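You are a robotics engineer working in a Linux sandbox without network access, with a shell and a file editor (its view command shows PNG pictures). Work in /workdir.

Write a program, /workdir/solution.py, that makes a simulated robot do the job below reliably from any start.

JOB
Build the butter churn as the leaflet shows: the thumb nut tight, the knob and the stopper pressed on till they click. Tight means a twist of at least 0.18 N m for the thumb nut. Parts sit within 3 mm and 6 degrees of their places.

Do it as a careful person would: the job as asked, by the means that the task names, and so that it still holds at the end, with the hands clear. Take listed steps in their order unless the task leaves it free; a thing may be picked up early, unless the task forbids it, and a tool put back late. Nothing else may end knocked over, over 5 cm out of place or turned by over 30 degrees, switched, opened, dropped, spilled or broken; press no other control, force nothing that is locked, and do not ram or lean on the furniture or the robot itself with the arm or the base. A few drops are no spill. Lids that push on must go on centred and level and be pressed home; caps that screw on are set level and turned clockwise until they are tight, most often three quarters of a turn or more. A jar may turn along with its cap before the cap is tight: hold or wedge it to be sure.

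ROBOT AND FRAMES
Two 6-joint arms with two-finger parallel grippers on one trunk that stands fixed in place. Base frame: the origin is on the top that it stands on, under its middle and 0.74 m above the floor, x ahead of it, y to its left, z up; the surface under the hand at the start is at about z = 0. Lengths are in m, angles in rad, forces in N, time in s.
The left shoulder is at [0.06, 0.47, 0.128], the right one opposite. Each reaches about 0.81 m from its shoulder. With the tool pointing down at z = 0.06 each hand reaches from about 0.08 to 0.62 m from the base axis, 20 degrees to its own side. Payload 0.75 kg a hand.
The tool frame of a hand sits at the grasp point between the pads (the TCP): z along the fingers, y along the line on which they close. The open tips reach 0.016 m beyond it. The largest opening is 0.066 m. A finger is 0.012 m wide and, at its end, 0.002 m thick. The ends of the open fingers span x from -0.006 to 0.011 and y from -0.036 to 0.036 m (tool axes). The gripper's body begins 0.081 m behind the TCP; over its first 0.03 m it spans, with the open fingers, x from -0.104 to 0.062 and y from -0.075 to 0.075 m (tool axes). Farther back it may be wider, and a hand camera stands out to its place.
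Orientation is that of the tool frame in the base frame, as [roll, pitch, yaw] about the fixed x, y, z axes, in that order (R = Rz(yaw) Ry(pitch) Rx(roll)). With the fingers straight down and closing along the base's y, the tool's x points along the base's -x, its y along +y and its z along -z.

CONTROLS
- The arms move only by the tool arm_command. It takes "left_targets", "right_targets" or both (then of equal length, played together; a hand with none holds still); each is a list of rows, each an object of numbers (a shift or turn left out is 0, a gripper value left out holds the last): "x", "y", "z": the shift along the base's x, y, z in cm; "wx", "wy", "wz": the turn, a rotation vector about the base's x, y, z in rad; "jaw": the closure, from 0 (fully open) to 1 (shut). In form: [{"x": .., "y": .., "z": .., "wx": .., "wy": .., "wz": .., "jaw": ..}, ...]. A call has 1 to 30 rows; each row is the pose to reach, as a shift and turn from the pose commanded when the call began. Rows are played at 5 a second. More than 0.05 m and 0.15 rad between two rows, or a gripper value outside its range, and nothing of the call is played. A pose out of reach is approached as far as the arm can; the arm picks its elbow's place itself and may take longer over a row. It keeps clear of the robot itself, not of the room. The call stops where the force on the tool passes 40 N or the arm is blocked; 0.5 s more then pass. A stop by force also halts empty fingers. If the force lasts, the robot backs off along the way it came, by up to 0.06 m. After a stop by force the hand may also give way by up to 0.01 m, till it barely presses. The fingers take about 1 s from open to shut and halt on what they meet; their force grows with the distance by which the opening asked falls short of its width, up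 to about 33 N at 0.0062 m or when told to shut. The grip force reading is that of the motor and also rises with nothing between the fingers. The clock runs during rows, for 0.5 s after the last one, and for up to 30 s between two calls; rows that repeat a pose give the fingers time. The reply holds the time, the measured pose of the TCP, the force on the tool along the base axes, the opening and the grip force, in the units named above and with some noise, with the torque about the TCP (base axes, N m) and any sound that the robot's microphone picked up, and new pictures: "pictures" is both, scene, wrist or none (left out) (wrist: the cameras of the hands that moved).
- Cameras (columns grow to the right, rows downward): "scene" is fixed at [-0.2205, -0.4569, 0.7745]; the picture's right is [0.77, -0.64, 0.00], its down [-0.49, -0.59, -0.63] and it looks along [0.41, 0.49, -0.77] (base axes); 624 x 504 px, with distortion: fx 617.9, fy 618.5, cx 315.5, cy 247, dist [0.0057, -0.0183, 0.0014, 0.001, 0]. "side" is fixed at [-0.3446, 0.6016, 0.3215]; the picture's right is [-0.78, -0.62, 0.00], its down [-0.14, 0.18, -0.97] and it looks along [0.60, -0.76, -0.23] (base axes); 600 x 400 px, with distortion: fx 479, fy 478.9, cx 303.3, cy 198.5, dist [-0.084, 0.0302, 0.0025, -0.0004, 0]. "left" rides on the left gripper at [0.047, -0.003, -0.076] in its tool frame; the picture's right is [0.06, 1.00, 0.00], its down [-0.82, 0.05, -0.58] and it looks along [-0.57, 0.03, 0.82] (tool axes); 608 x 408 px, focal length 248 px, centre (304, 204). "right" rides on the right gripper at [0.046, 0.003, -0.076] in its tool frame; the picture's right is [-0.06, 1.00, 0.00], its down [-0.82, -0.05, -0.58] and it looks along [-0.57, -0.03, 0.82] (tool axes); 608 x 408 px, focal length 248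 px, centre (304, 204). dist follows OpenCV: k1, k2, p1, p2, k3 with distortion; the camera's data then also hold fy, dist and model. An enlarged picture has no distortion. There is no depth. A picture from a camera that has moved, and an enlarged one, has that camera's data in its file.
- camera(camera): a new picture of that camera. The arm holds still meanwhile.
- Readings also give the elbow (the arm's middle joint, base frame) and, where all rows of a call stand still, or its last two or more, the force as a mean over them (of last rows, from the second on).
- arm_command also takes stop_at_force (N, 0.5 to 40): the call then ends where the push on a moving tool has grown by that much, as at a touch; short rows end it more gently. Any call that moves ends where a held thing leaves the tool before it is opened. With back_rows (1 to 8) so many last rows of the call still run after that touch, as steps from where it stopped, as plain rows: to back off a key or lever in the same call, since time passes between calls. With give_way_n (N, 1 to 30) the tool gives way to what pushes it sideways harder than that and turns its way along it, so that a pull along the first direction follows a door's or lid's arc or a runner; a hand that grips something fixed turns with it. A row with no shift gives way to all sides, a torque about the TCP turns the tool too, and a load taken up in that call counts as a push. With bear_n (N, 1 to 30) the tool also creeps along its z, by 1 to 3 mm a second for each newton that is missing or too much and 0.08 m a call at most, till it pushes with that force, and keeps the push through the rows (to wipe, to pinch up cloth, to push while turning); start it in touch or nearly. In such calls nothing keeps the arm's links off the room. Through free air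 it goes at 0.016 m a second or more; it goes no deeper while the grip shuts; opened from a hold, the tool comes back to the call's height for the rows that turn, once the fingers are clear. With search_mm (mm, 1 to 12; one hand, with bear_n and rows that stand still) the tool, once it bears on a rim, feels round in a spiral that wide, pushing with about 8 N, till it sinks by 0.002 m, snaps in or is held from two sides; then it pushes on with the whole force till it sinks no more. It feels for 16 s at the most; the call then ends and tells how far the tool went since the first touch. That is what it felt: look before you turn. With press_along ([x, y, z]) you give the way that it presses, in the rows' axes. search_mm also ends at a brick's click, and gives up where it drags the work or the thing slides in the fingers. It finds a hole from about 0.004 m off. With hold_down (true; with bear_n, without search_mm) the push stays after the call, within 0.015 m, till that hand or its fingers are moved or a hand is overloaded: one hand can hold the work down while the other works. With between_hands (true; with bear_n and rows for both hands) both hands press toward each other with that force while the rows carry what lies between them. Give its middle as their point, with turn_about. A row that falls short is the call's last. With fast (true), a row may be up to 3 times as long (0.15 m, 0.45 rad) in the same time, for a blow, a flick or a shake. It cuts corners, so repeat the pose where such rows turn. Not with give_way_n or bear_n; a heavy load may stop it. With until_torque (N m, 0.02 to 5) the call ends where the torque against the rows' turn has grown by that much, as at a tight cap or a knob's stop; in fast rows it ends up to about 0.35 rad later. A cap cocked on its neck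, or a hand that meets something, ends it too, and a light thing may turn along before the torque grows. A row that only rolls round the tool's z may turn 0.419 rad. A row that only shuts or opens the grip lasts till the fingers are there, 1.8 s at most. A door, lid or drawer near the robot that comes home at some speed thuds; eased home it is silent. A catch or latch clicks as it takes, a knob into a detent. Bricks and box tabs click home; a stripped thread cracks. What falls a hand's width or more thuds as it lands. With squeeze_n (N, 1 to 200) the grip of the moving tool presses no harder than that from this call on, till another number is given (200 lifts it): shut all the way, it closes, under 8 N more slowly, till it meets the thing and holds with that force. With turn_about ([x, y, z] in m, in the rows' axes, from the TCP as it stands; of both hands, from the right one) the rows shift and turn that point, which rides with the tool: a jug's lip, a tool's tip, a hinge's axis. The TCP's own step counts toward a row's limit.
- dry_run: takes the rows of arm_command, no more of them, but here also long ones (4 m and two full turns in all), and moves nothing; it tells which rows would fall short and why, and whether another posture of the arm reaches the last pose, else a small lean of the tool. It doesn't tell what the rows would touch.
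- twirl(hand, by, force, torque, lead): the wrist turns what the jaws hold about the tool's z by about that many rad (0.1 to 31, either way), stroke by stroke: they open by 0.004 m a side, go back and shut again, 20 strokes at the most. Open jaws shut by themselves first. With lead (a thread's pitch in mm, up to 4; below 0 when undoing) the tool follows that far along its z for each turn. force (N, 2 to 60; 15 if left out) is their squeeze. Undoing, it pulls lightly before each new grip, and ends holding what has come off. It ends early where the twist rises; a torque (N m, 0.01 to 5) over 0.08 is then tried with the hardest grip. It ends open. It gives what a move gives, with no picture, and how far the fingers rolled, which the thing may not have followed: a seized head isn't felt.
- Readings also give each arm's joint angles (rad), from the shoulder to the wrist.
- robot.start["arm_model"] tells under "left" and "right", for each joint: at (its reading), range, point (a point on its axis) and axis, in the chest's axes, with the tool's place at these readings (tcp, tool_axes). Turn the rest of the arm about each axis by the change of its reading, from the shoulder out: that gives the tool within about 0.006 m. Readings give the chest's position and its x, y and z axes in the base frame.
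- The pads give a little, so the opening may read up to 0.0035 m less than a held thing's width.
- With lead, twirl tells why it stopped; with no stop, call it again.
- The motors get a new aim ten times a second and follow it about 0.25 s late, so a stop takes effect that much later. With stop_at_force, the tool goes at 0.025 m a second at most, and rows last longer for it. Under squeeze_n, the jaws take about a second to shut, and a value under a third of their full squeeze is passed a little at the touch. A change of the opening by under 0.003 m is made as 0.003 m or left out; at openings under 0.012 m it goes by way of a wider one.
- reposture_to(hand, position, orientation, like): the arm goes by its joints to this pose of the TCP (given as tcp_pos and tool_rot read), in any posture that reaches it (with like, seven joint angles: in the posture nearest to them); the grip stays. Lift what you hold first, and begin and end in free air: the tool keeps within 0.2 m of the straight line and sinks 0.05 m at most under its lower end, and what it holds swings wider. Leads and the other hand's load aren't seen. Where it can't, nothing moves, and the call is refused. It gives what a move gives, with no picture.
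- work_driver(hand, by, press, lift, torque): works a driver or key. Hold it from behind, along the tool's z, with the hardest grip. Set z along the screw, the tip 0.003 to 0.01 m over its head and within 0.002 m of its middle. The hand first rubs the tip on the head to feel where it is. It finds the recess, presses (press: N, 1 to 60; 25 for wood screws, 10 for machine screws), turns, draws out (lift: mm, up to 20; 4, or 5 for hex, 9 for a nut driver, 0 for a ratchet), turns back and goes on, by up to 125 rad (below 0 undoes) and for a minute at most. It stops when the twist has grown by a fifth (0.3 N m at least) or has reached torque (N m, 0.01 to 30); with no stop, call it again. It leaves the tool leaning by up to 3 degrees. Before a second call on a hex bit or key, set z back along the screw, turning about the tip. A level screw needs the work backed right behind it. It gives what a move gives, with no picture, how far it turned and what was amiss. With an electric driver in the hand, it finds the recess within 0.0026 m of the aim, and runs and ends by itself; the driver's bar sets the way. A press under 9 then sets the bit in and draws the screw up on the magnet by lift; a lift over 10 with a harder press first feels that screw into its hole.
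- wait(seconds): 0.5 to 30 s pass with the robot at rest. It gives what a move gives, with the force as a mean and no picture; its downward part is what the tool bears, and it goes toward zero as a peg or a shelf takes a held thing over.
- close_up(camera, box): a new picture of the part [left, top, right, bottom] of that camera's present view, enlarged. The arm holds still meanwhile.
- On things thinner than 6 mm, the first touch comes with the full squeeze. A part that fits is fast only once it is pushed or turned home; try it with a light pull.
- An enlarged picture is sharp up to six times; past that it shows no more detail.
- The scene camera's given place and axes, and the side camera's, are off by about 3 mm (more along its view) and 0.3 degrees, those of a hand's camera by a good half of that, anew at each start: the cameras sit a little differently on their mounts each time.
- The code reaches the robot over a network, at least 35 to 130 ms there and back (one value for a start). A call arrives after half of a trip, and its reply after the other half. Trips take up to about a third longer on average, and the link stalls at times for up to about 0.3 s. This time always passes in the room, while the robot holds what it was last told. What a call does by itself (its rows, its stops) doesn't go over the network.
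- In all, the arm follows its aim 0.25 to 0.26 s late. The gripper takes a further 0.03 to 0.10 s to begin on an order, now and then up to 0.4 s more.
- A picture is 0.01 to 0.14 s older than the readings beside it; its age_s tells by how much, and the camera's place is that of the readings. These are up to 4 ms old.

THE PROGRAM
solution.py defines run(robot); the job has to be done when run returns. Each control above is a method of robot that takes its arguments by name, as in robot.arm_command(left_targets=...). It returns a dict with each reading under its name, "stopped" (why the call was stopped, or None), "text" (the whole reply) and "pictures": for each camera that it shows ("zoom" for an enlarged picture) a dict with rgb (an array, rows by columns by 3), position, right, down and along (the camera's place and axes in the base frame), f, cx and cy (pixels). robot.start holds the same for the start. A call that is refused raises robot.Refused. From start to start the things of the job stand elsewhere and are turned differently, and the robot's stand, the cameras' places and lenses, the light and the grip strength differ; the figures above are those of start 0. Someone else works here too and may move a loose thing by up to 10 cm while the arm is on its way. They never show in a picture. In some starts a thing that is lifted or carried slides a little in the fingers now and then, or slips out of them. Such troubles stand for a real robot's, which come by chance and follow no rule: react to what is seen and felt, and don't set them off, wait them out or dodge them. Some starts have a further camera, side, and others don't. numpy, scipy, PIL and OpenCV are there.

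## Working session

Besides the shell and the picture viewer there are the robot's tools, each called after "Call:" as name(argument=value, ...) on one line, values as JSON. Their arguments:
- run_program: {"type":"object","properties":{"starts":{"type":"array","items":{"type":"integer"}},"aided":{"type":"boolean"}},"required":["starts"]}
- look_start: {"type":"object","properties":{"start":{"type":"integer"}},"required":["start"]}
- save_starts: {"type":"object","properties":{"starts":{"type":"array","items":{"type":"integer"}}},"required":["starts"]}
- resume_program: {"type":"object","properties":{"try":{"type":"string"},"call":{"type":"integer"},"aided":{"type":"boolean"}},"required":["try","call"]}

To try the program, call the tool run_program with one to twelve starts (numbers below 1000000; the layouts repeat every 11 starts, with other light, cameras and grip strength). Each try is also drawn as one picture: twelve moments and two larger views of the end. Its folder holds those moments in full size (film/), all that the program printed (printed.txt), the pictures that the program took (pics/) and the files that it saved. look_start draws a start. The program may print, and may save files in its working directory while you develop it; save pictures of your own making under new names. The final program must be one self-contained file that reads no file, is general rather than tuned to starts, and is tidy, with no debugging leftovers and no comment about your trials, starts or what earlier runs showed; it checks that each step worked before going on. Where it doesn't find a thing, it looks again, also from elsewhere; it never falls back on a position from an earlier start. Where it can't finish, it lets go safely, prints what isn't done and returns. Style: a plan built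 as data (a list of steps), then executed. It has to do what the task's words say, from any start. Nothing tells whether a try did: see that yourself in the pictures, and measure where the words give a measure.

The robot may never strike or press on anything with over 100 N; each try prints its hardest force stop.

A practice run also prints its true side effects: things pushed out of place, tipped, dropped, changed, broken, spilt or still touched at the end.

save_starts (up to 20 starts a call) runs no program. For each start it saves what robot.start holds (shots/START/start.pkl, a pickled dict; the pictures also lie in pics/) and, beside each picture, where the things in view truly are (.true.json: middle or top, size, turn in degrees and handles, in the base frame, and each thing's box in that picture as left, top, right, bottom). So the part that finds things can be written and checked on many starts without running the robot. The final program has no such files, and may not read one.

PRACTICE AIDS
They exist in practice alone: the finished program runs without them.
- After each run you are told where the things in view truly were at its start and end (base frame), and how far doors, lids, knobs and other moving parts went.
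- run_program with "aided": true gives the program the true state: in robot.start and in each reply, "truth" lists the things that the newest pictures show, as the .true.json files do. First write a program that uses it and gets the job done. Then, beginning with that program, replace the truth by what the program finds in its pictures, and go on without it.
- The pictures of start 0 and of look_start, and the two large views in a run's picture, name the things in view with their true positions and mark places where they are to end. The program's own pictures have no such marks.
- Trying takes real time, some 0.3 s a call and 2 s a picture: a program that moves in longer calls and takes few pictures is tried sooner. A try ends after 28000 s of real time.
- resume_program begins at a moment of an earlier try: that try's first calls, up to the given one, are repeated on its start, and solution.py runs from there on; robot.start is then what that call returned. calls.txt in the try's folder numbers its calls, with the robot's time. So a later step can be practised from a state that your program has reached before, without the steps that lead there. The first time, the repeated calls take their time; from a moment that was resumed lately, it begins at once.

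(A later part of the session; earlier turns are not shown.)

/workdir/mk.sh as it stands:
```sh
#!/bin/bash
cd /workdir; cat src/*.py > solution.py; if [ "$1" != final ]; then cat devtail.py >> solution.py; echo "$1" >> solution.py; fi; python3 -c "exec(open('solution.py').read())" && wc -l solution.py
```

```bash
cd /workdir && cat src/f_hand.py src/g_plan.py src/h_bench.py
```

```text
# ---------------------------------------------------------------- hands and things

OFFSET_DOUBT = np.array([0.7, 0.7, 0.7, 3.0, 2.0, 3.0]) * DEG
FINGER_BALLS = np.array([(3, 1, 11, 6), (1, 4, -6, 11), (-2, 9, -30, 19), (-4, 12, -60, 25)]) * MM
BODY_BALLS = np.array([(0, 50, -98, 27), (0, -50, -98, 27), (0, 0, -110, 35), (44, 0, -90, 22), (-50, 0, -103, 24),
                       (-84, 0, -103, 24), (0, 0, -155, 42), (0, 0, -200, 45)]) * MM


class Snapshot:
    """A hand camera's frame at a past moment; it follows what is learnt about the joints' offsets."""

    def __init__(self, hand):
        self.hand, self.joints = hand, hand.joints

    @property
    def pose(self):
        return self.hand.chain.forward(self.joints + self.hand.offsets) @ inverse(self.hand.mount)


class Thing:
    """A part, known in the frame of the snapshot that showed it or of the hand that holds it.
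    foot is the height at which it stands, stay the number of times it has moved, hinge a point about which it can lean."""

    def __init__(self, name, foot):
        self.name, self.shape, self.foot = name, SHAPES[name.split()[-1]], foot
        self.frame = self.local = self.hinge = None
        self.stay = 0

    @property
    def pose(self):
        placed = self.frame.pose @ self.local
        return placed if isinstance(self.frame, Hand) or self.hinge is not None else upright(placed, self.shape.face)

    @property
    def centre(self):
        return apply(self.pose, self.shape.face)

    def place(self, frame, placed):
        self.frame, self.local = frame, inverse(frame.pose) @ placed

    def surroundings(self, margin, lowest=0.0):
        """Points on a cylinder round the thing, from a height up."""
        circle = disc(self.shape.radius + margin)
        return apply(self.pose, [(x, y, z) for x, y in circle for z in (lowest, self.shape.height + margin / 2)])


class Hand(Arm):
    """An arm with its gripper and camera. mount is the tool's pose in the camera's frame."""

    def __init__(self, link, side):
        super().__init__(link, side)
        view = View(link.robot.start["pictures"][side])
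        self.given_mount = inverse(view.given) @ self.pose
        self.mount = refine(view, Fingers(self.opening), self.given_mount, [2 * MM] * 3 + [0.004] * 3, 16).pose
        self.focal, self.size = view.focal[0], view.size
        self.sightings = []
        self.held = None

    def box_round(self, points):
        points = apply(self.mount @ inverse(self.pose), points)
        pixels = np.clip(points[:, :2] / np.maximum(points[:, 2:], 1e-3) * self.focal + self.size / 2, 0, self.size)
        size = self.size * np.clip((np.ptp(pixels, axis=0) / self.size).max(), 1 / 6, 1)
        corner = np.clip((pixels.min(0) + pixels.max(0) - size) / 2, 0, self.size - size)
        return [int(value) for value in np.r_[corner, corner + size]]

    def look(self, points=None):
        """A new view, enlarged as far as still shows these points."""
        box = None if points is None else self.box_round(points)
        if box is None or box[2] - box[0] > 0.85 * self.size[0]:
            view = View(self.link.call("camera", camera=self.side)["pictures"][self.side])
        else:
            view = View(self.link.call("close_up", camera=self.side, box=box)["pictures"]["zoom"])
        joints = self.chain.solve(view.given @ self.given_mount, self.joints)
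        self.joints = self.joints if joints is None else joints
        view.frame = Snapshot(self)
        view.cover([apply(self.mount, outline) for outline in Fingers(self.opening).outlines])
        return view

    def note(self, thing):
        """Learns from a thing that was just seen standing at its height."""
        self.sightings.append((thing.frame.joints, thing.local, thing.shape, thing.foot, (thing.name, thing.stay)))
        del self.sightings[:-60]
        self.calibrate()

    def calibrate(self):
        """Finds the joint offsets with which the sightings stand upright, at their heights and each in one place."""
        stays = sorted({sighting[-1] for sighting in self.sightings})
        places = np.zeros((len(stays), 2))
        for outlier in (np.inf, 10, 4, 3):
            stiffness = np.r_[OFFSET_DOUBT ** -2, np.full(places.size, 1e-3)]
            normal, pull = np.diag(stiffness), stiffness * np.r_[self.offsets, np.zeros(places.size)]
            for joints, local, shape, foot, stay in self.sightings:
                index = stays.index(stay)
                tool, jacobian = self.chain.forward(joints + self.offsets, True)
                camera = tool @ inverse(self.mount)
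                point, axis = apply(camera @ local, shape.face), (camera @ local)[:3, 2]
                slopes = np.zeros((5, len(pull)))
                slopes[:3, :6] = jacobian[:3] + np.cross(jacobian[3:].T, point - tool[:3, 3]).T
                slopes[3:, :6] = np.cross(jacobian[3:].T, axis).T[:2]
                slopes[:2, 6 + 2 * index:8 + 2 * index] = -np.eye(2)
                ray, distance = unit(point - camera[:3, 3]), np.linalg.norm(point - camera[:3, 3])
                blur = (0.1 * MM + 0.0007 * distance) / max([*shape.face_radii, 6 * MM])
                weights = np.eye(5) / (2 * blur + 0.2 * DEG)
                weights[:3, :3] = ((np.eye(3) - np.outer(ray, ray)) / (0.7 * MM + 0.003 * distance)
                                   + np.outer(ray, ray) / (0.8 * MM + (blur + 0.003) * distance))
                error = weights @ np.r_[point - np.r_[places[index], foot + shape.face[2]], axis[:2]]
                slopes = weights @ slopes
                trust = 1 / (1 + error @ error / outlier ** 2)
                normal += trust * slopes.T @ slopes
                pull += trust * slopes.T @ error
            step = np.linalg.solve(normal, -pull)
            self.offsets = self.offsets + step[:6]
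            places += step[6:].reshape(-1, 2)

    def balls(self, joints=None, opening=None):
        """Centres and radii of balls that fill the hand, its forearm and what it holds."""
        joints = (self.joints if joints is None else joints) + self.offsets
        finger = FINGER_BALLS + [0, (self.opening if opening is None else opening) / 2, 0, 0]
        balls = np.vstack([finger, finger * [1, -1, 1, 1], BODY_BALLS])
        if self.held:
            creases = self.held.shape.creases
            points = apply(self.held.local, np.vstack([creases[::len(creases) // 40, :3], np.zeros(3)]))
            balls = np.vstack([balls, np.c_[points, np.full(len(points), 2 * MM)]])
        balls[:, :3] = apply(self.chain.forward(joints), balls[:, :3])
        forearm = np.linspace(self.chain.joint_point(joints, 2), self.chain.joint_point(joints, 4), 7)
        return np.vstack([balls, np.c_[forearm, np.full(7, 35 * MM)]])


# ---------------------------------------------------------------- the plan (lengths in mm, angles in degrees)

@dataclass(frozen=True)
class Grip:
    """How a part is taken: the height of the fingertips over its foot, its width there, the leans and sways of the
    hand in order of choice, and, if they matter, the hand's possible yaws and its best one from the part's heading."""
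    tips: float
    width: float
    leans: tuple = (18, 24, 12, 6, 0, -10)
    yaws: tuple = ()
    facing: float = None
    sways: tuple = (0,)
    squeeze: float = 20
    pad: float = 2.5


@dataclass(frozen=True)
class Shift:
    """The pot is slid by its rim, if need be, to within the x and y where both hands reach it well."""
    part: str
    hand: str
    low: tuple
    high: tuple


@dataclass(frozen=True)
class Step:
    """A part is set with its foot at a height over the table. Each gate names a part and the height at which a close
    fit with it begins; the seat lies radius from the last one's axis. The part is let go drop above its seat. key is
    its angle to the shaft's flats. To see the stack, the hand first stands ahead of it or beside it."""
    part: str
    hand: str
    grip: Grip
    foot: float
    gates: tuple
    radius: float = 0.0
    drop: float = 1.0
    key: float = None
    heading: float = None
    ahead: float = 25.0
    beside: float = 0.0
    finish: str = "set"


ACROSS_FLATS = tuple(range(30, 360, 60))
DASHER = Grip(15.5, 26.2, yaws=ACROSS_FLATS)
CRANK = Grip(4, 24, (18, 24, 12), (-20, -10, 0, 10, 20), 5, (0, 5, 9, -5, -9))
PLAN = [
    Shift("pot", "right", (193, -66), (232, -5)),
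    Step("shaft", "right", Grip(100, 12, (0, 5, 10), ACROSS_FLATS, squeeze=33), 18, (("pot", 36),), ahead=0),
    Step("lower dasher", "left", DASHER, 40, (("shaft", 143),), drop=35, key=0, ahead=45),
    Step("spacer", "right", Grip(4, 24), 64, (("shaft", 143),), drop=22),
    Step("upper dasher", "left", DASHER, 78, (("shaft", 143),), drop=3, key=0, ahead=45),
    Step("lid", "left", Grip(19.5, 34, (20, 25, 15), tuple(range(0, 360, 10)), 50), 107, (("shaft", 143), ("pot", 115.6)),
         heading=45, ahead=0, beside=125),
    Step("bush", "right", Grip(13, 30), 123, (("shaft", 143), ("lid", 135))),
    Step("stopper", "left", Grip(14, 24, squeeze=33), 114, (("lid", 124),), radius=34.6, finish="press"),
    Step("crank", "right", CRANK, 143, (("shaft", 154),), key=30),
    Step("washer", "right", Grip(-2, 22), 155, (("crank", 172),), drop=7),
    Step("nut", "right", Grip(5.5, 28.8, (0,), pad=0.5), 158, (("crank", 172),), ahead=10, finish="screw"),
    Step("knob", "right", Grip(14, 23, squeeze=33), 153, (("crank", 166.5),), radius=55, finish="press"),
]

# The heights at which the parts stand at first; the plainest to see come first.
FEET = {"lid": 4, "lower dasher": 4, "upper dasher": 4, "stopper": 4, "nut": 4, "crank": 4, "bush": 4, "spacer": 4,
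        "knob": 4, "shaft": 4, "washer": 14, "pot": 0}

# Where a hand looks from, as x and the distance to its own side.
TRAY_LOOKOUTS = [(150, 240), (250, 280), (190, 150), (200, 360), (280, 130), (270, 380)]
POT_LOOKOUTS = [(200, 50), (230, 130), (230, -40), (290, 40), (170, 170)]
LOOKOUT_HEIGHT = 225
REST = (200, 300, 240)


# ---------------------------------------------------------------- finding things and moving among them

LEAST_SCORE = {"shaft": 0.3, "washer": 0.42, "lower dasher": 0.3, "upper dasher": 0.3, "crank": 0.4}
CLEARANCE = 15 * MM


def fence_gap(balls):
    """How far the balls stay from the slanted space at the back, where the leaflet stands."""
    x, y, z, radius = np.moveaxis(balls, -1, 0)
    return np.max([(0.33 + 0.5 * z - x) / np.hypot(1, 0.5), np.abs(y + 0.05) - 0.26, z - 0.27], 0) - radius


def thing_gap(balls, thing):
    foot = thing.pose[:3, 3]
    radial = np.linalg.norm(balls[..., :2] - foot[:2], axis=-1) - thing.shape.radius
    above = balls[..., 2] - foot[2] - thing.shape.height
    return np.where((radial > 0) & (above > 0), np.hypot(radial, above), np.maximum(radial, above)) - balls[..., 3]


class Bench:
    """The hands, the things, and the stack of those that are built together."""

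    def __init__(self, robot):
        self.link = Link(robot)
        self.hands = {side: Hand(self.link, side) for side in ("left", "right")}
        self.things = {name: Thing(name, foot * MM) for name, foot in FEET.items()}
        self.stack = [self.things["pot"]]
        self.holders = []

    def other(self, hand):
        return self.hands["left" if hand.side == "right" else "right"]

    @property
    def base(self):
        """The part by which the stack is best found."""
        return self.things["lid" if self.things["lid"] in self.stack else "pot"]

    @property
    def top(self):
        return max(member.foot + member.shape.height for member in self.stack)

    def standing(self):
        return [thing for thing in self.things.values() if isinstance(thing.frame, Snapshot)]

    def gaps(self, hand, path, spared=(), opening=None):
        """For each obstacle, how far the hand stays from it at each point of a path."""
        balls = np.array([hand.balls(joints, opening) for joints in path])
        theirs = self.other(hand).balls()
        between = np.linalg.norm(balls[..., None, :3] - theirs[:, :3], axis=-1) - balls[..., None, 3] - theirs[:, 3]
        gaps = [fence_gap(balls), between.min(-1), balls[..., 2] - balls[..., 3] + 10 * MM]
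        return np.array(gaps + [thing_gap(balls, thing) for thing in self.standing() if thing not in spared]).min(-1)

    def route(self, hand, goal, opening):
        """The lowest clear way to a pose: straight up, across, and straight down."""
        origin = hand.pose
        for level in (0, 0.08, 0.14, 0.2, 0.24, 0.28, 0.32):
            rise, drop = max(level - origin[2, 3], 0), max(level - goal[2, 3], 0)
            over = hand.solve(shifted(goal, UP * drop))
            if over is None or level and not rise + drop:
                continue
            try:
                path = hand.line(shifted(origin, UP * rise), 30 * MM) if rise else [hand.joints]
                path += hand.arc(path[-1], over) + (hand.line(goal, 25 * MM, over) if drop else [])
            except Setback:
                continue
            gaps = self.gaps(hand, [hand.joints] + path, opening=max(opening or 0, hand.opening))
            if (gaps.min(1) > np.minimum(CLEARANCE, gaps[:, [0, -1]].min(1)) - 3 * MM).all() and hand.permits(path):
                return path
        raise Setback(f"the {hand.side} hand has no clear way to {np.round(goal[:3, 3], 3)}")

    def travel(self, hand, goal, opening=None):
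        if not hand.follow(self.route(hand, goal, opening), opening):
            raise Setback(f"the {hand.side} arm was stopped on its way: {self.link.reading['stopped']}")

    def stand_at(self, hand, x, side, z):
        position = np.array([x, side if hand.side == "left" else -side, z]) * MM
        if hand.held:
            position[2] += hand.held.local[2, 3]
        self.travel(hand, pose(position, hand_rotation(0, 12 * DEG)), None if hand.held else WIDEST)

    def rest(self, hand):
        if np.linalg.norm(np.abs(hand.pose[:3, 3]) - np.array(REST) * MM) > 30 * MM:
            self.stand_at(hand, *REST)

    def blinds(self, view, thing):
        """What may hide a thing in a view."""
        camera = inverse(view.frame.pose)
        others = [other for other in self.stack if other.frame and (thing in self.stack or other.name == "pot")]
        return [(other.shape, camera @ other.pose) for other in others + [view.frame.hand.held] if other and other is not thing]

    def match(self, view, thing, guess, span, slack, tilt, spin, hinge=None):
        """The best fit of a thing near a guess in the base frame."""
        blinds = [] if thing is view.frame.hand.held else self.blinds(view, thing)
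        fits = locate(view, thing.shape, inverse(view.frame.pose) @ guess, span, slack, tilt, spin, blinds, hinge=hinge)
        return max(fits, key=lambda fit: fit.score * fit.count / (fit.count + 15), default=Fit(guess))

    @staticmethod
    def holds_up(thing, fit):
        return fit.score > LEAST_SCORE.get(thing.name, 0.45) and fit.count > 25

    def see(self, view, thing, span, slack, tilt, spin=0.0, alone=False):
        """Finds a thing again near where it was, moved alone or with its stack; tells whether it is there."""
        fit = self.match(view, thing, thing.pose, span, slack, tilt, spin, thing.hinge if alone else None)
        if not self.holds_up(thing, fit):
            return False
        if alone:
            thing.place(view.frame, view.frame.pose @ fit.pose)
        else:
            self.shift_with(thing, view.frame, view.frame.pose @ fit.pose)
        return True

    def sight(self, hand, thing, span, spin=0.0):
        """Looks anew at a standing thing and learns from it; tells whether it is there."""
        before = thing.centre
        view = hand.look(thing.surroundings(min(span, 15 * MM), max(thing.shape.face[2] - 70 * MM, 0)))
        if not self.see(view, thing, span, 8 * MM, 2 * DEG, spin):
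            return False
        self.see(view, thing, 2 * MM, 8 * MM, 3 * DEG, min(spin, 6 * DEG))
        thing.stay += np.linalg.norm((thing.centre - before)[:2]) > 25 * MM
        hand.note(thing)
        return True

    def is_free(self, thing, placed):
        """Whether no other known thing stands at this place."""
        places = self.holders + [other.pose[:3, 3] for other in self.standing() if other is not thing and other not in self.stack[1:]]
        return all(np.linalg.norm((placed[:3, 3] - place)[:2]) > 20 * MM for place in places)

    def pick_out(self, hand, overview, thing):
        """Looks closer at the likeliest places of a thing in a wide view; tells whether it is at one of them."""
        camera = overview.frame.pose
        middle = pose([*(hand.pose[:2, 3] + [0.02, 0]), thing.foot], np.eye(3) if thing.local is None else thing.pose[:3, :3])
        fits = locate(overview, thing.shape, inverse(camera) @ middle, 0.16, 6 * MM, 2 * DEG, np.pi, self.blinds(overview, thing), 6)
        tried, best = [], None
        for fit in sorted(fits, key=lambda fit: -fit.score * fit.share):
            placed = upright(camera @ fit.pose, thing.shape.face)
            if fit.score < 0.22 or fit.share < 0.4 or not self.is_free(thing, placed) or len(tried) == 3:
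                continue
            if any(np.linalg.norm(placed[:3, 3] - place) < 10 * MM for place in tried):
                continue
            tried.append(placed[:3, 3])
            trial = Thing(thing.name, thing.foot)
            trial.place(overview.frame, placed)
            view = hand.look(trial.surroundings(8 * MM))
            closer = self.match(view, thing, placed, 4 * MM, 16 * MM, 3 * DEG, np.pi if thing.shape.radius < 20 * MM else 8 * DEG)
            if self.holds_up(thing, closer) and (best is None or closer.score > best[0].score):
                best = closer, view.frame
                if closer.score > LEAST_SCORE.get(thing.name, 0.45) + 0.2:
                    break
        if best:
            self.shift_with(thing, best[1], best[1].pose @ best[0].pose)
            thing.stay += 1
            hand.note(thing)
        return best is not None

    def shift_with(self, thing, frame, placed):
        """Sets a thing's pose; if it is in the stack, the whole stack goes along."""
        if thing in self.stack and thing.frame:
            shift = apply(placed, thing.shape.face) - thing.centre
            for member in self.stack:
                member.place(frame, shifted(member.pose, shift))
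        thing.place(frame, placed)

    def search(self, hand, things, lookouts):
        """Goes from one lookout to the next till all these things are found."""
        self.rest(self.other(hand))
        for lookout in lookouts:
            try:
                self.stand_at(hand, *lookout, LOOKOUT_HEIGHT)
            except Setback:
                continue
            overview = hand.look()
            things = [thing for thing in things if not self.pick_out(hand, overview, thing)]
            if not things:
                return
        raise Setback("not found: " + ", ".join(thing.name for thing in things))

    def survey(self, hand):
        """Finds the loose parts that are this hand's to build in."""
        names = [step.part for step in PLAN if step.hand == hand.side and isinstance(step, Step)]
        loose = [thing for thing in self.things.values() if thing.name in names and thing not in self.stack]
        for thing in loose:
            thing.frame = thing.local = None
        self.search(hand, loose, TRAY_LOOKOUTS)
```

```bash
cd /workdir && cat src/i_build.py devtail.py
```

```text
# ---------------------------------------------------------------- taking parts and building them in

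TIP_REACH = 16 * MM


class Task:
    """One step of the plan as it is carried out."""

    def __init__(self, bench, step):
        self.bench, self.step = bench, step
        self.hand, self.thing = bench.hands[step.hand], bench.things[step.part]

    def choose(self, options, spared, opening=None):
        """The cheapest choice of (cost, choice, poses) whose poses the hand reaches, clear of all but the spared."""
        hand, ranked = self.hand, []
        for cost, choice, goals in options:
            path = [hand.solve(goal, margin=0.02) for goal in goals]
            if all(joints is not None for joints in path):
                gap = self.bench.gaps(hand, path, spared, opening).min()
                if gap > -8 * MM:
                    ranked.append((cost + max(12 - gap / MM, 0) / 3 + max(map(hand.strain, path)), choice, goals))
        for _, choice, goals in sorted(ranked, key=lambda option: option[0])[:12]:
            try:
                path = self.bench.route(hand, goals[0], opening)
                if hand.permits(path + hand.line(goals[-1], 20 * MM, path[-1])):
                    return choice
            except Setback:
                continue
        raise Setback(f"no pose of the {hand.side} hand suits the {self.thing.name}")

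    def align(self, aim, point, watch, tolerance, above=0.0, tries=3):
        """Moves, looks and corrects till a point of the tool is in line with where the aim has it, and so far above."""
        hand = self.hand

        def error():
            return apply(aim(), point()) + UP * above - apply(hand.pose, point())

        for _ in range(tries):
            tilt = np.linalg.norm(turn_vector(aim()[:3, :3] @ hand.pose[:3, :3].T)[:2])
            if tilt > 1.8 * DEG or np.linalg.norm(error()[:2]) > 4 * MM or abs(error()[2]) > 7 * MM:
                hand.move(shifted(aim(), UP * above), 10 * MM)
            for _ in range(2):
                if abs(error()[2]) > 1.5 * MM:
                    hand.dip(-error()[2])
            hand.trim(point(), aim(), 0.65 * tolerance)
            watch()
            if np.linalg.norm(hand.miss(point(), aim())[:2]) < tolerance and abs(error()[2]) < 2.5 * MM:
                return


class Shifting(Task):
    OPENING = 28 * MM

    def pinch(self, angle, side, lean, shift):
        rotation = hand_rotation(angle + side * 90 * DEG, lean)
        tips = self.thing.centre + turn(UP * angle)[:, 0] * self.thing.shape.face_radii.mean() - UP * 14 * MM + shift
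        return pose(tips - rotation @ [3 * MM, 0, TIP_REACH], rotation)

    def way(self, margin):
        """The shift that brings the pot so far inside its limits."""
        place, low, high = self.thing.centre[:2], np.array(self.step.low) * MM, np.array(self.step.high) * MM
        return np.r_[np.where((place < low) | (place > high), np.clip(place, low + margin, high - margin) - place, 0), 0]

    def slide(self):
        bench, hand, pot = self.bench, self.hand, self.thing
        way, options = self.way(10 * MM), []
        for choice in itertools.product(np.arange(0, 360, 30) * DEG, (1, -1), (0, 12 * DEG)):
            goals = [self.pinch(*choice, shift) for shift in (UP * 80 * MM, 0, way)]
            options.append((2 * abs(unit(way) @ goals[0][:3, 0]) + 0.3 * abs(yaw_of(goals[0])) + choice[2], choice, goals))
        choice = self.choose(options, bench.stack, self.OPENING)
        bench.travel(hand, self.pinch(*choice, UP * 80 * MM), self.OPENING)
        expected = pot.centre
        if not bench.sight(hand, pot, 20 * MM) or np.linalg.norm(pot.centre - expected) > 15 * MM:
            return
        hand.move(self.pinch(*choice, 0), 12 * MM)
        hand.grip(0, 25)
        if hand.opening < 6 * MM:
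            hand.move(shifted(hand.pose, way), 4 * MM, learn=False)
            bench.shift_with(pot, Snapshot(hand), shifted(pot.pose, way))
            pot.stay += 1
        hand.grip(self.OPENING)
        hand.move(shifted(hand.pose, UP * 80 * MM), 15 * MM)

    def perform(self):
        for _ in range(4):
            self.bench.search(self.hand, [self.thing], POT_LOOKOUTS)
            if not self.way(0).any():
                return
            self.slide()


class Blocking(Task):
    """The shut fingers of the free hand stand in the crank's way, so that the shaft can't turn with the nut."""

    RADIUS, HEIGHT, LEAN = 44 * MM, 150 * MM, 78 * DEG

    def __init__(self, bench, step):
        super().__init__(bench, step)
        self.hand, self.thing = bench.other(self.hand), bench.things["crank"]
        self.angle = None

    def stance(self, out, rise=0.0, lean=LEAN):
        rotation = hand_rotation(self.angle, lean)
        tips = np.r_[self.bench.base.centre[:2], self.HEIGHT + rise] + turn(UP * self.angle)[:, 0] * (self.RADIUS + out)
        return pose(tips - rotation @ [3 * MM, 0, TIP_REACH], rotation)

    def begin(self):
        bench, hand = self.bench, self.hand
        angles = [angle for angle in np.array([80, 90, 70, 60, 100]) * DEG if abs(wrap(angle - heading(self.thing.pose))) > 25 * DEG]
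        self.angle = angles[0]
        bench.travel(hand, self.stance(110 * MM, 40 * MM, 20 * DEG), 0.0)
        hand.move(self.stance(50 * MM, 15 * MM))
        for out in (22 * MM, 0):
            if not bench.sight(hand, bench.base, 25 * MM):
                raise Setback("the churn isn't seen from the side")
            hand.move(self.stance(out), 8 * MM)

    def end(self):
        if self.angle is not None:
            self.hand.move(self.stance(50 * MM, 15 * MM), 12 * MM)
            self.hand.move(self.stance(110 * MM, 40 * MM, 20 * DEG))
            self.angle = None


class Fitting(Task):
    def __init__(self, bench, step):
        super().__init__(bench, step)
        self.grip, self.opening = step.grip, (step.grip.width + 16) * MM
        self.guide = bench.things[step.gates[0][0]]
        self.blocking = Blocking(bench, step)
        self.stance = self.stood = None
        self.angle = self.held_score = 0.0
        self.touching = False

    # ------------------------------------------------------------ taking

    def grasp(self, lift, stance=None):
        yaw, lean, sway = stance or self.stance
        placed = self.thing.pose
        rotation = hand_rotation(yaw + (heading(placed) if self.grip.yaws else 0), lean, sway)
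        tips = apply(placed, UP * (self.grip.tips * MM + lift))
        return pose(tips - rotation @ [self.grip.pad * MM, 0, TIP_REACH], rotation)

    def choose_stance(self, lift):
        grip, options = self.grip, []
        for yaw, lean, sway in itertools.product(grip.yaws or range(-120, 121, 20), grip.leans, grip.sways):
            stance = (yaw * DEG, lean * DEG, sway * DEG)
            goals = [self.grasp(height, stance) for height in (lift, 0)]
            twist = yaw_of(goals[0]) if grip.facing is None else wrap((yaw - grip.facing) * DEG)
            options.append((0.5 * grip.leans.index(lean) + 0.1 * abs(sway) + abs(twist), stance, goals))
        self.stance = self.choose(options, [self.thing], self.opening)

    def hover_over_part(self, lift):
        """Brings the open hand over the part, wherever it now is."""
        bench, hand, thing = self.bench, self.hand, self.thing
        for _ in range(5):
            if thing.frame is None:
                bench.survey(hand)
            self.choose_stance(lift)
            bench.travel(hand, self.grasp(lift), self.opening)
            expected = thing.centre
            if not bench.sight(hand, thing, 20 * MM, np.pi if thing.shape.radius < 20 * MM else 20 * DEG):
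                thing.frame = None
            elif np.linalg.norm(thing.centre - expected) < 25 * MM:
                return
        raise Setback(f"the {thing.name} isn't where it is looked for")

    def watch_part(self):
        view = self.hand.look(self.thing.surroundings(8 * MM, max(self.thing.shape.face[2] - 70 * MM, 0)))
        if not self.bench.see(view, self.thing, 5 * MM, 3 * MM, 1.5 * DEG, 6 * DEG):
            raise Setback(f"the {self.thing.name} is no longer under the hand")

    def is_gripped(self):
        return -5.5 * MM < self.hand.opening - self.grip.width * MM < 2.5 * MM

    def take(self):
        bench, hand, thing, grip = self.bench, self.hand, self.thing, self.grip
        over = thing.shape.height - grip.tips * MM + 5 * MM
        self.hover_over_part(over + 25 * MM)
        for lift, tolerance in ((over, 2.5 * MM), (0, 1.2 * MM)):
            self.align(lambda: self.grasp(lift), lambda: UP * TIP_REACH, self.watch_part, tolerance)
        self.stood = thing.pose
        hand.grip(0, grip.squeeze)
        if not self.is_gripped():
            raise Setback(f"the fingers missed the {thing.name}")
        hand.held, self.held_score = thing, 1.0
        thing.place(hand, self.stood)
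        thing.local = shifted(thing.local, [0, -apply(thing.local, UP * grip.tips * MM)[1], 0])
        if thing.name == "shaft":
            bench.holders.append(self.stood[:3, 3])
        hand.move(shifted(hand.pose, UP * 40 * MM), 10 * MM)
        self.watch_held(hand.look(thing.surroundings(6 * MM)))

    def watch_held(self, view):
        """Finds how the part sits in the fingers."""
        bench, thing = self.bench, self.thing
        if not self.is_gripped():
            raise Setback(f"the {thing.name} has slipped out")
        fit = bench.match(view, thing, thing.pose, 1.5 * MM, 1.5 * MM, 0.7 * DEG, 3 * DEG)
        if fit.score < 0.9 * self.held_score:
            slid = bench.match(view, thing, thing.pose, 6 * MM, 8 * MM, 6 * DEG, 20 * DEG)
            fit = slid if slid.score > fit.score + 0.02 else fit
        if not bench.holds_up(thing, fit):
            raise Setback(f"the {thing.name} isn't seen in the fingers")
        self.held_score = fit.score
        thing.place(self.hand, view.frame.pose @ fit.pose)

    # ------------------------------------------------------------ building in

    def seat(self, height, angle=None):
        """The part's pose with its foot at a height over the table, in line with its guide."""
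        angle = (self.angle if angle is None else angle)
        if self.step.key is not None:
            angle += heading(self.bench.things["shaft"].pose) + self.step.key * DEG
        return pose(apply(self.guide.pose, [self.step.radius * MM, 0, height - self.guide.foot]), turn(UP * angle))

    def carry(self, height, angle=None):
        return self.seat(height, angle) @ inverse(self.thing.local)

    def height(self):
        """How high the part's foot is over the table."""
        return self.thing.pose[2, 3] - self.guide.pose[2, 3] + self.guide.foot

    def stand_off(self, angle=None):
        goal = self.carry(self.bench.top + 22 * MM, angle)
        if self.step.beside:
            goal = self.carry(self.bench.top + 22 * MM, (self.angle if angle is None else angle) - yaw_of(goal))
            return shifted(goal, [0, self.step.beside * MM * (1 if self.hand.side == "left" else -1), 0])
        return shifted(goal, turn(UP * yaw_of(goal))[:, 0] * self.step.ahead * MM)

    def choose_angle(self):
        step, options = self.step, []
        for angle in np.arange(0, 360, 15 if step.key is None else 60) * DEG:
            goals = [self.stand_off(angle), self.carry(self.bench.top, angle), self.carry((step.foot + step.drop) * MM, angle)]
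            cost = abs(yaw_of(goals[1])) if step.heading is None else abs(wrap(angle - step.heading * DEG))
            options.append((cost, angle, goals[bool(step.beside):]))
        spared = [member for member in self.bench.stack
                  if np.linalg.norm((member.centre - self.seat(0)[:3, 3])[:2]) < member.shape.radius]
        self.angle = self.choose(options, spared)

    def inspect_stack(self):
        """Looks at the pot or its lid, then closer at the guide; tells whether they are where they were."""
        bench, hand, guide, base = self.bench, self.hand, self.guide, self.bench.base
        if not bench.sight(hand, base, 25 * MM, 15 * DEG):
            return False
        if guide is base:
            return True
        guide.place(base.frame, pose(base.pose[:3, 3] + UP * (guide.foot - base.foot), turn(UP * heading(guide.pose))))
        view = hand.look(guide.surroundings(18 * MM, max(guide.shape.height - 55 * MM, 0)))
        span = 8 * MM if base.name == "pot" else 3 * MM
        return any(bench.see(view, guide, span, 1.5 * MM, 0.7 * DEG, spin, alone=True) for spin in (30 * DEG, np.pi))

    def hover_over_stack(self):
        bench, hand = self.bench, self.hand
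        self.guide, self.touching = bench.things[self.step.gates[0][0]], False
        for _ in range(4):
            self.choose_angle()
            bench.travel(hand, self.stand_off())
            expected = bench.base.centre
            if not self.inspect_stack():
                bench.search(hand, [bench.base], POT_LOOKOUTS)
            elif np.linalg.norm(bench.base.centre - expected) < 25 * MM:
                self.choose_angle()
                return
        raise Setback("the churn isn't where it is looked for")

    def watch_both(self):
        """Sees the held part and its guide in one view. Once they may touch, the guide may be pushed or hidden."""
        thing, guide = self.thing, self.guide
        circle = disc(np.clip(thing.shape.radius + 8 * MM, 20 * MM, 30 * MM))
        points = apply(thing.pose, [(x, y, z) for x, y in circle for z in (-20 * MM, min(thing.shape.height, 35 * MM))])
        if len(guide.shape.face_radii):
            points = np.vstack([points, guide.surroundings(2 * MM, guide.shape.face[2])])
        view = self.hand.look(points)
        self.watch_held(view)
        alone, spin = self.touching and guide.hinge is not None, 0.0 if guide.name == "lid" else 4 * DEG
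        seen = any(self.bench.see(view, guide, span, 1 * MM, 0.5 * DEG, spin, alone) for span in (3.5 * MM, 8 * MM))
        if not seen and not self.touching:
            raise Setback(f"the {guide.name} isn't seen under the {thing.name}")

    def line_up(self, height, tolerance, above):
        self.align(lambda: self.carry(height), lambda: self.thing.local[:3, 3], self.watch_both, tolerance, above)

    def pass_gate(self, gate):
        """Sets the part in line, pushes it gently into the fit, and rubs it round on the rim if it doesn't go in."""
        hand = self.hand
        for _ in range(5):
            self.line_up(gate, 0.7 * MM, 4 * MM)
            hand.dip(self.height() - gate + 8 * MM, learn=False)
            if self.height() > gate - 4 * MM:
                hand.shake(hand.command + 0.006 * np.eye(6)[1], 0.018, 60 * DEG, 0.96, 18)
            self.watch_both()
            if self.height() < gate - 3.5 * MM:
                return
        raise Setback(f"the {self.thing.name} doesn't go in")

    def lower(self, height):
        """Takes the part down to a height, and on the way into the middle of the churn if it is on a leaning shaft."""
        hand = self.hand
        if self.guide.hinge is not None:
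            self.guide.place(self.guide.frame, tipped(self.guide.pose, self.guide.hinge, self.guide.shape.face,
                                                      (self.bench.base.centre - self.guide.centre) * [1, 1, 0]))
        for level in sorted({max(self.height() - 10 * MM, height), height}, reverse=True):
            hand.move(self.carry(level), 8 * MM, learn=False)
        for _ in range(3):
            if self.height() < height + 2.5 * MM:
                return
            hand.shake(hand.command + 0.006 * np.eye(6)[1], 0.018, 60 * DEG, 0.9, 9)
        raise Setback(f"the {self.thing.name} sticks on its way down")

    def set(self):
        for name, gate in self.step.gates:
            self.guide = self.bench.things[name]
            self.pass_gate(gate * MM)
        self.lower((self.step.foot + self.step.drop) * MM)

    def press(self):
        hand, sounds = self.hand, self.bench.link.sounds
        sounds.clear()
        self.pass_gate(self.step.gates[0][1] * MM)
        for force in (18, 24, 30):
            hand.send([hand.command] * 12, bear_n=force, press_along=[0, 0, -1])
            print("PRESS", force, self.height() / MM, sounds)
            if any(word in sound for sound in sounds for word in ("snap", "click")):
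                return
        raise Setback(f"the {self.thing.name} doesn't click")

    def screw(self):
        hand, gate = self.hand, self.step.gates[0][1] * MM
        self.line_up(gate, 0.6 * MM, 4 * MM)
        hand.dip(self.height() - gate + 4 * MM, learn=False)
        self.watch_both()
        for _ in range(5):
            reply = hand.call("twirl", hand=hand.side, by=12.0, force=15, torque=0.25, lead=1.5)
            hand.forget_command()
            print("TWIRL", self.height() / MM, [line for line in reply["text"].split("\n") if not line.startswith(("left", "right", "chest"))])
            self.bench.other(hand).look()

    def let_go(self):
        bench, hand, thing = self.bench, self.hand, self.thing
        hand.grip((self.grip.width + 10) * MM)
        hand.held = None
        thing.foot = self.step.foot * MM
        thing.place(Snapshot(hand), self.seat(thing.foot))
        thing.stay += 1
        bench.stack.append(thing)
        rise = self.seat(bench.top + 12 * MM)[2, 3] - apply(hand.pose, UP * TIP_REACH)[2]
        hand.move(shifted(hand.pose, UP * rise), 12 * MM, learn=False)

    def build_in(self):
        if self.step.finish == "screw":
            self.blocking.begin()
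        self.hover_over_stack()
        self.line_up(self.bench.top + 7 * MM, 1.5 * MM, 0.0)
        self.touching = True
        getattr(self, self.step.finish)()
        self.let_go()
        self.blocking.end()

    def check(self):
        """Sees that the part sits on its seat."""
        bench, thing = self.bench, self.thing
        view = self.hand.look(thing.surroundings(10 * MM, max(thing.shape.face[2] - 70 * MM, 0)))
        if thing.name == "shaft":
            thing.hinge = UP * 9 * MM
        if not bench.see(view, thing, 6 * MM, 6 * MM, 2 * DEG, 10 * DEG, alone=True):
            print(f"the {thing.name} isn't seen on its seat")
        print("CHECK", thing.name, np.round((thing.pose - self.seat(thing.foot))[:3, 3] / MM, 1))

    def perform(self):
        self.bench.rest(self.bench.other(self.hand))
        self.take()
        self.build_in()
        self.check()


def execute(bench, plan):
    for step in plan:
        (Shifting if isinstance(step, Shift) else Fitting)(bench, step).perform()


def run(robot):
    bench = Bench(robot)
    try:
        for hand in bench.hands.values():
            bench.survey(hand)
        execute(bench, PLAN)
        for hand in bench.hands.values():
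            bench.rest(hand)
    except Setback as setback:
        print("not done:", setback)


# ======== development tail
import pickle, time, traceback
_print, DEBUG = print, open('debug.txt', 'w')
def print(*a, **k):
    _print(*a, file=DEBUG, flush=True)
    if not str(a[0]).startswith((' ', '==', 'CHECK', 'PRESS', 'TWIRL')): _print(*a)
LOG, FITS, NOW = [], [], {"n": 0, "truth": {}, "pic": None, "step": ""}
NAMES = {'churn pot': 'pot', 'churn shaft': 'shaft', 'wooden dasher': 'dasher', 'blue spacer': 'spacer', 'churn lid': 'lid', 'white bush': 'bush',
         'red crank': 'crank', 'steel washer': 'washer', 'green stopper': 'stopper', 'thumb nut': 'nut', 'black knob': 'knob'}
_call, _match, _look, _run, _perform, _align, _lower = Link.call, Bench.match, Hand.look, run, Fitting.perform, Task.align, Fitting.lower
def _logged(s, name, **kw):
    NOW["n"] += 1
    r = _call(s, name, **kw)
    if "truth" in r and r.get("pictures"):
        NOW["truth"] = {}
        for t in r["truth"]:
            if t["name"] in NAMES: NOW["truth"].setdefault(NAMES[t["name"]], []).append(t)
    LOG.append(dict(n=NOW["n"], name=name, kw=kw, step=NOW["step"], r={k: v for k, v in r.items() if k != "pictures"}))
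    if r.get("stopped"): print(f"   #{NOW['n']} STOPPED", r["stopped"])
    if "heard" in r: print(f"   #{NOW['n']} SOUND", r["heard"])
    return r
Link.call = _logged
def _looked(s, points=None):
    v = _look(s, points); v.n = NOW["n"]; return v
Hand.look = _looked
def _matched(s, view, thing, guess, span, slack, tilt, spin, hinge=None):
    f = _match(s, view, thing, guess, span, slack, tilt, spin, hinge); h = view.frame.hand; cam = view.frame.pose; held = thing is h.held
    W = cam @ f.pose; d = (apply(W, thing.shape.face) - apply(guess, thing.shape.face)) / MM
    tr = NOW["truth"].get(thing.name.split()[-1], []); e = ""
    if tr and f.count:
        mid = apply(W, [0.027 * (thing.name == "crank"), 0, thing.shape.height / 2]); t = min(tr, key=lambda t: np.linalg.norm(mid - t["centre"]))
        e = f" err {np.round((mid - t['centre']) / MM).astype(int)} tilt {t['tilt']}/{np.arccos(min(W[2, 2], 1)) / DEG:.1f}"
        if thing.shape.period: e += f" yaw {wrap(heading(W) - (t['yaw'] + 30 * (thing.shape.period < 2)) * DEG, thing.shape.period) / DEG:.0f}"
    print(f"     #{view.n} {'held ' if held else ''}{thing.name} s{span / MM:.0f} {f.score:.2f}/{f.count}{'' if s.holds_up(thing, f) else ' NO'} d {np.round(d, 1) if f.count else ''}{e}")
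    FITS.append(dict(n=view.n, name=thing.name, side=h.side, held=held, guess=inverse(cam) @ guess, pose=f.pose, score=f.score, count=f.count, cam=cam,
                     args=(span, slack, tilt, spin), mount=h.mount, opening=h.opening, step=NOW["step"], joints=view.frame.joints, truth=tr,
                     blinds=[] if held else [(k, p) for sh, p in s.blinds(view, thing) for k in SHAPES if SHAPES[k] is sh]))
    return f
Bench.match = _matched
def _aligned(s, aim, point, watch, tolerance, above=0.0, tries=3):
    def w():
        watch(); e = apply(aim(), point()) - apply(s.hand.pose, point())
        print(f"   align tol {tolerance / MM:.1f} miss {np.round(s.hand.miss(point(), aim())[:2] / MM, 1)} above {-e[2] / MM:.1f} rot {np.round(turn_vector(aim()[:3, :3] @ s.hand.pose[:3, :3].T) / DEG, 1)}")
    return _align(s, aim, point, w, tolerance, above, tries)
_trim, _dip = Arm.trim, Arm.dip
def _trimmed(s, point, goal, tolerance):
    m, n = s.miss(point, goal), NOW["n"]; _trim(s, point, goal, tolerance)
    print(f"    trim {np.round(m[:2] / MM, 1)} -> {np.round(s.miss(point, goal)[:2] / MM, 1)} in {NOW['n'] - n}")
def _dipped(s, depth, *a, **k):
    q, z = s.joints, s.pose[2, 3]; r = _dip(s, depth, *a, **k)
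    print(f"    dip {depth / MM:.1f} -> {(z - s.pose[2, 3]) / MM:.1f} dq {np.round((s.joints - q) * 1e3).astype(int)}"); return r
Arm.trim, Arm.dip = _trimmed, _dipped
Task.align = _aligned
def _lowered(s, height):
    _lower(s, height)
    print(f"   lower to {height / MM:.1f} -> {s.height() / MM:.1f} F {s.hand.read('contact_force')}")
Fitting.lower = _lowered
_gate, _shake = Fitting.pass_gate, Arm.shake
def _gated(s, gate):
    n = NOW["n"]; _gate(s, gate); print(f"   GATE {s.thing.name}/{s.guide.name} passed by {(gate - s.height()) / MM:.1f} in {NOW['n'] - n} calls")
def _shaken(s, command, size, stride, *a):
    z = s.pose[2, 3]; r = _shake(s, command, size, stride, *a)
    if stride < 3: print(f"    RUB sank {(z - s.pose[2, 3]) / MM:.1f}")
    return r
Fitting.pass_gate, Arm.shake = _gated, _shaken
def save(tag, obj):
    link = obj.link if isinstance(obj, Bench) else obj.bench.link
    ids = {id(link): "link", **{id(v): k for k, v in SHAPES.items()}}
    class P(pickle.Pickler):
        def persistent_id(s, o):
            if isinstance(o, Step): return "step:" + o.part
            if isinstance(o, Grip): return "grip:" + next(p.part for p in PLAN if getattr(p, "grip", 0) is o)
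            if isinstance(o, type) and globals().get(o.__name__) is o and o is not Rotation: return "class:" + o.__name__
            return ids.get(id(o))
        def reducer_override(s, o):
            return (object.__new__, (type(o),), o.__dict__) if type(o) in (Bench, Hand, Thing, Snapshot, Chain) or isinstance(o, Task) else NotImplemented
    with open(f"state_{tag.replace(' ', '_')}_{NOW['n']}.pkl", "wb") as f: P(f).dump(obj)
def load(path, robot):
    link = Link(robot); NOW["n"] = int(path[:-4].split("_")[-1])
    class U(pickle.Unpickler):
        def persistent_load(s, k):
            kind, _, name = k.partition(":")
            if kind in ("step", "grip"):
                p = next(p for p in PLAN if p.part == name and isinstance(p, Step)); return p if kind == "step" else p.grip
            return link if k == "link" else globals()[name] if kind == "class" else SHAPES[k]
    return U(open(path, "rb")).load()
def _performed(s):
    NOW["step"] = s.thing.name
    print(f"== {s.thing.name} #{NOW['n']} t {s.bench.link.reading['clock']} offsets {np.round(s.hand.offsets / DEG, 1)}")
    s.hand.call("wait", seconds=0.5); save(s.thing.name, s.bench)
    _perform(s)
    print(f"   stance {np.round(np.array(s.stance or 0) / DEG)} place yaw {yaw_of(s.hand.pose) / DEG:.0f}")
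Fitting.perform = _performed
RESUME = None
def run(robot):
    np.set_printoptions(suppress=True)
    try: RESUME(robot) if RESUME else _run(robot)
    except Exception: print(traceback.format_exc())
    finally: pickle.dump(dict(log=LOG, fits=FITS), open("log.pkl", "wb"))
```

```bash
cd /workdir && ./mk.sh ""
```

```text
1640 solution.py
```

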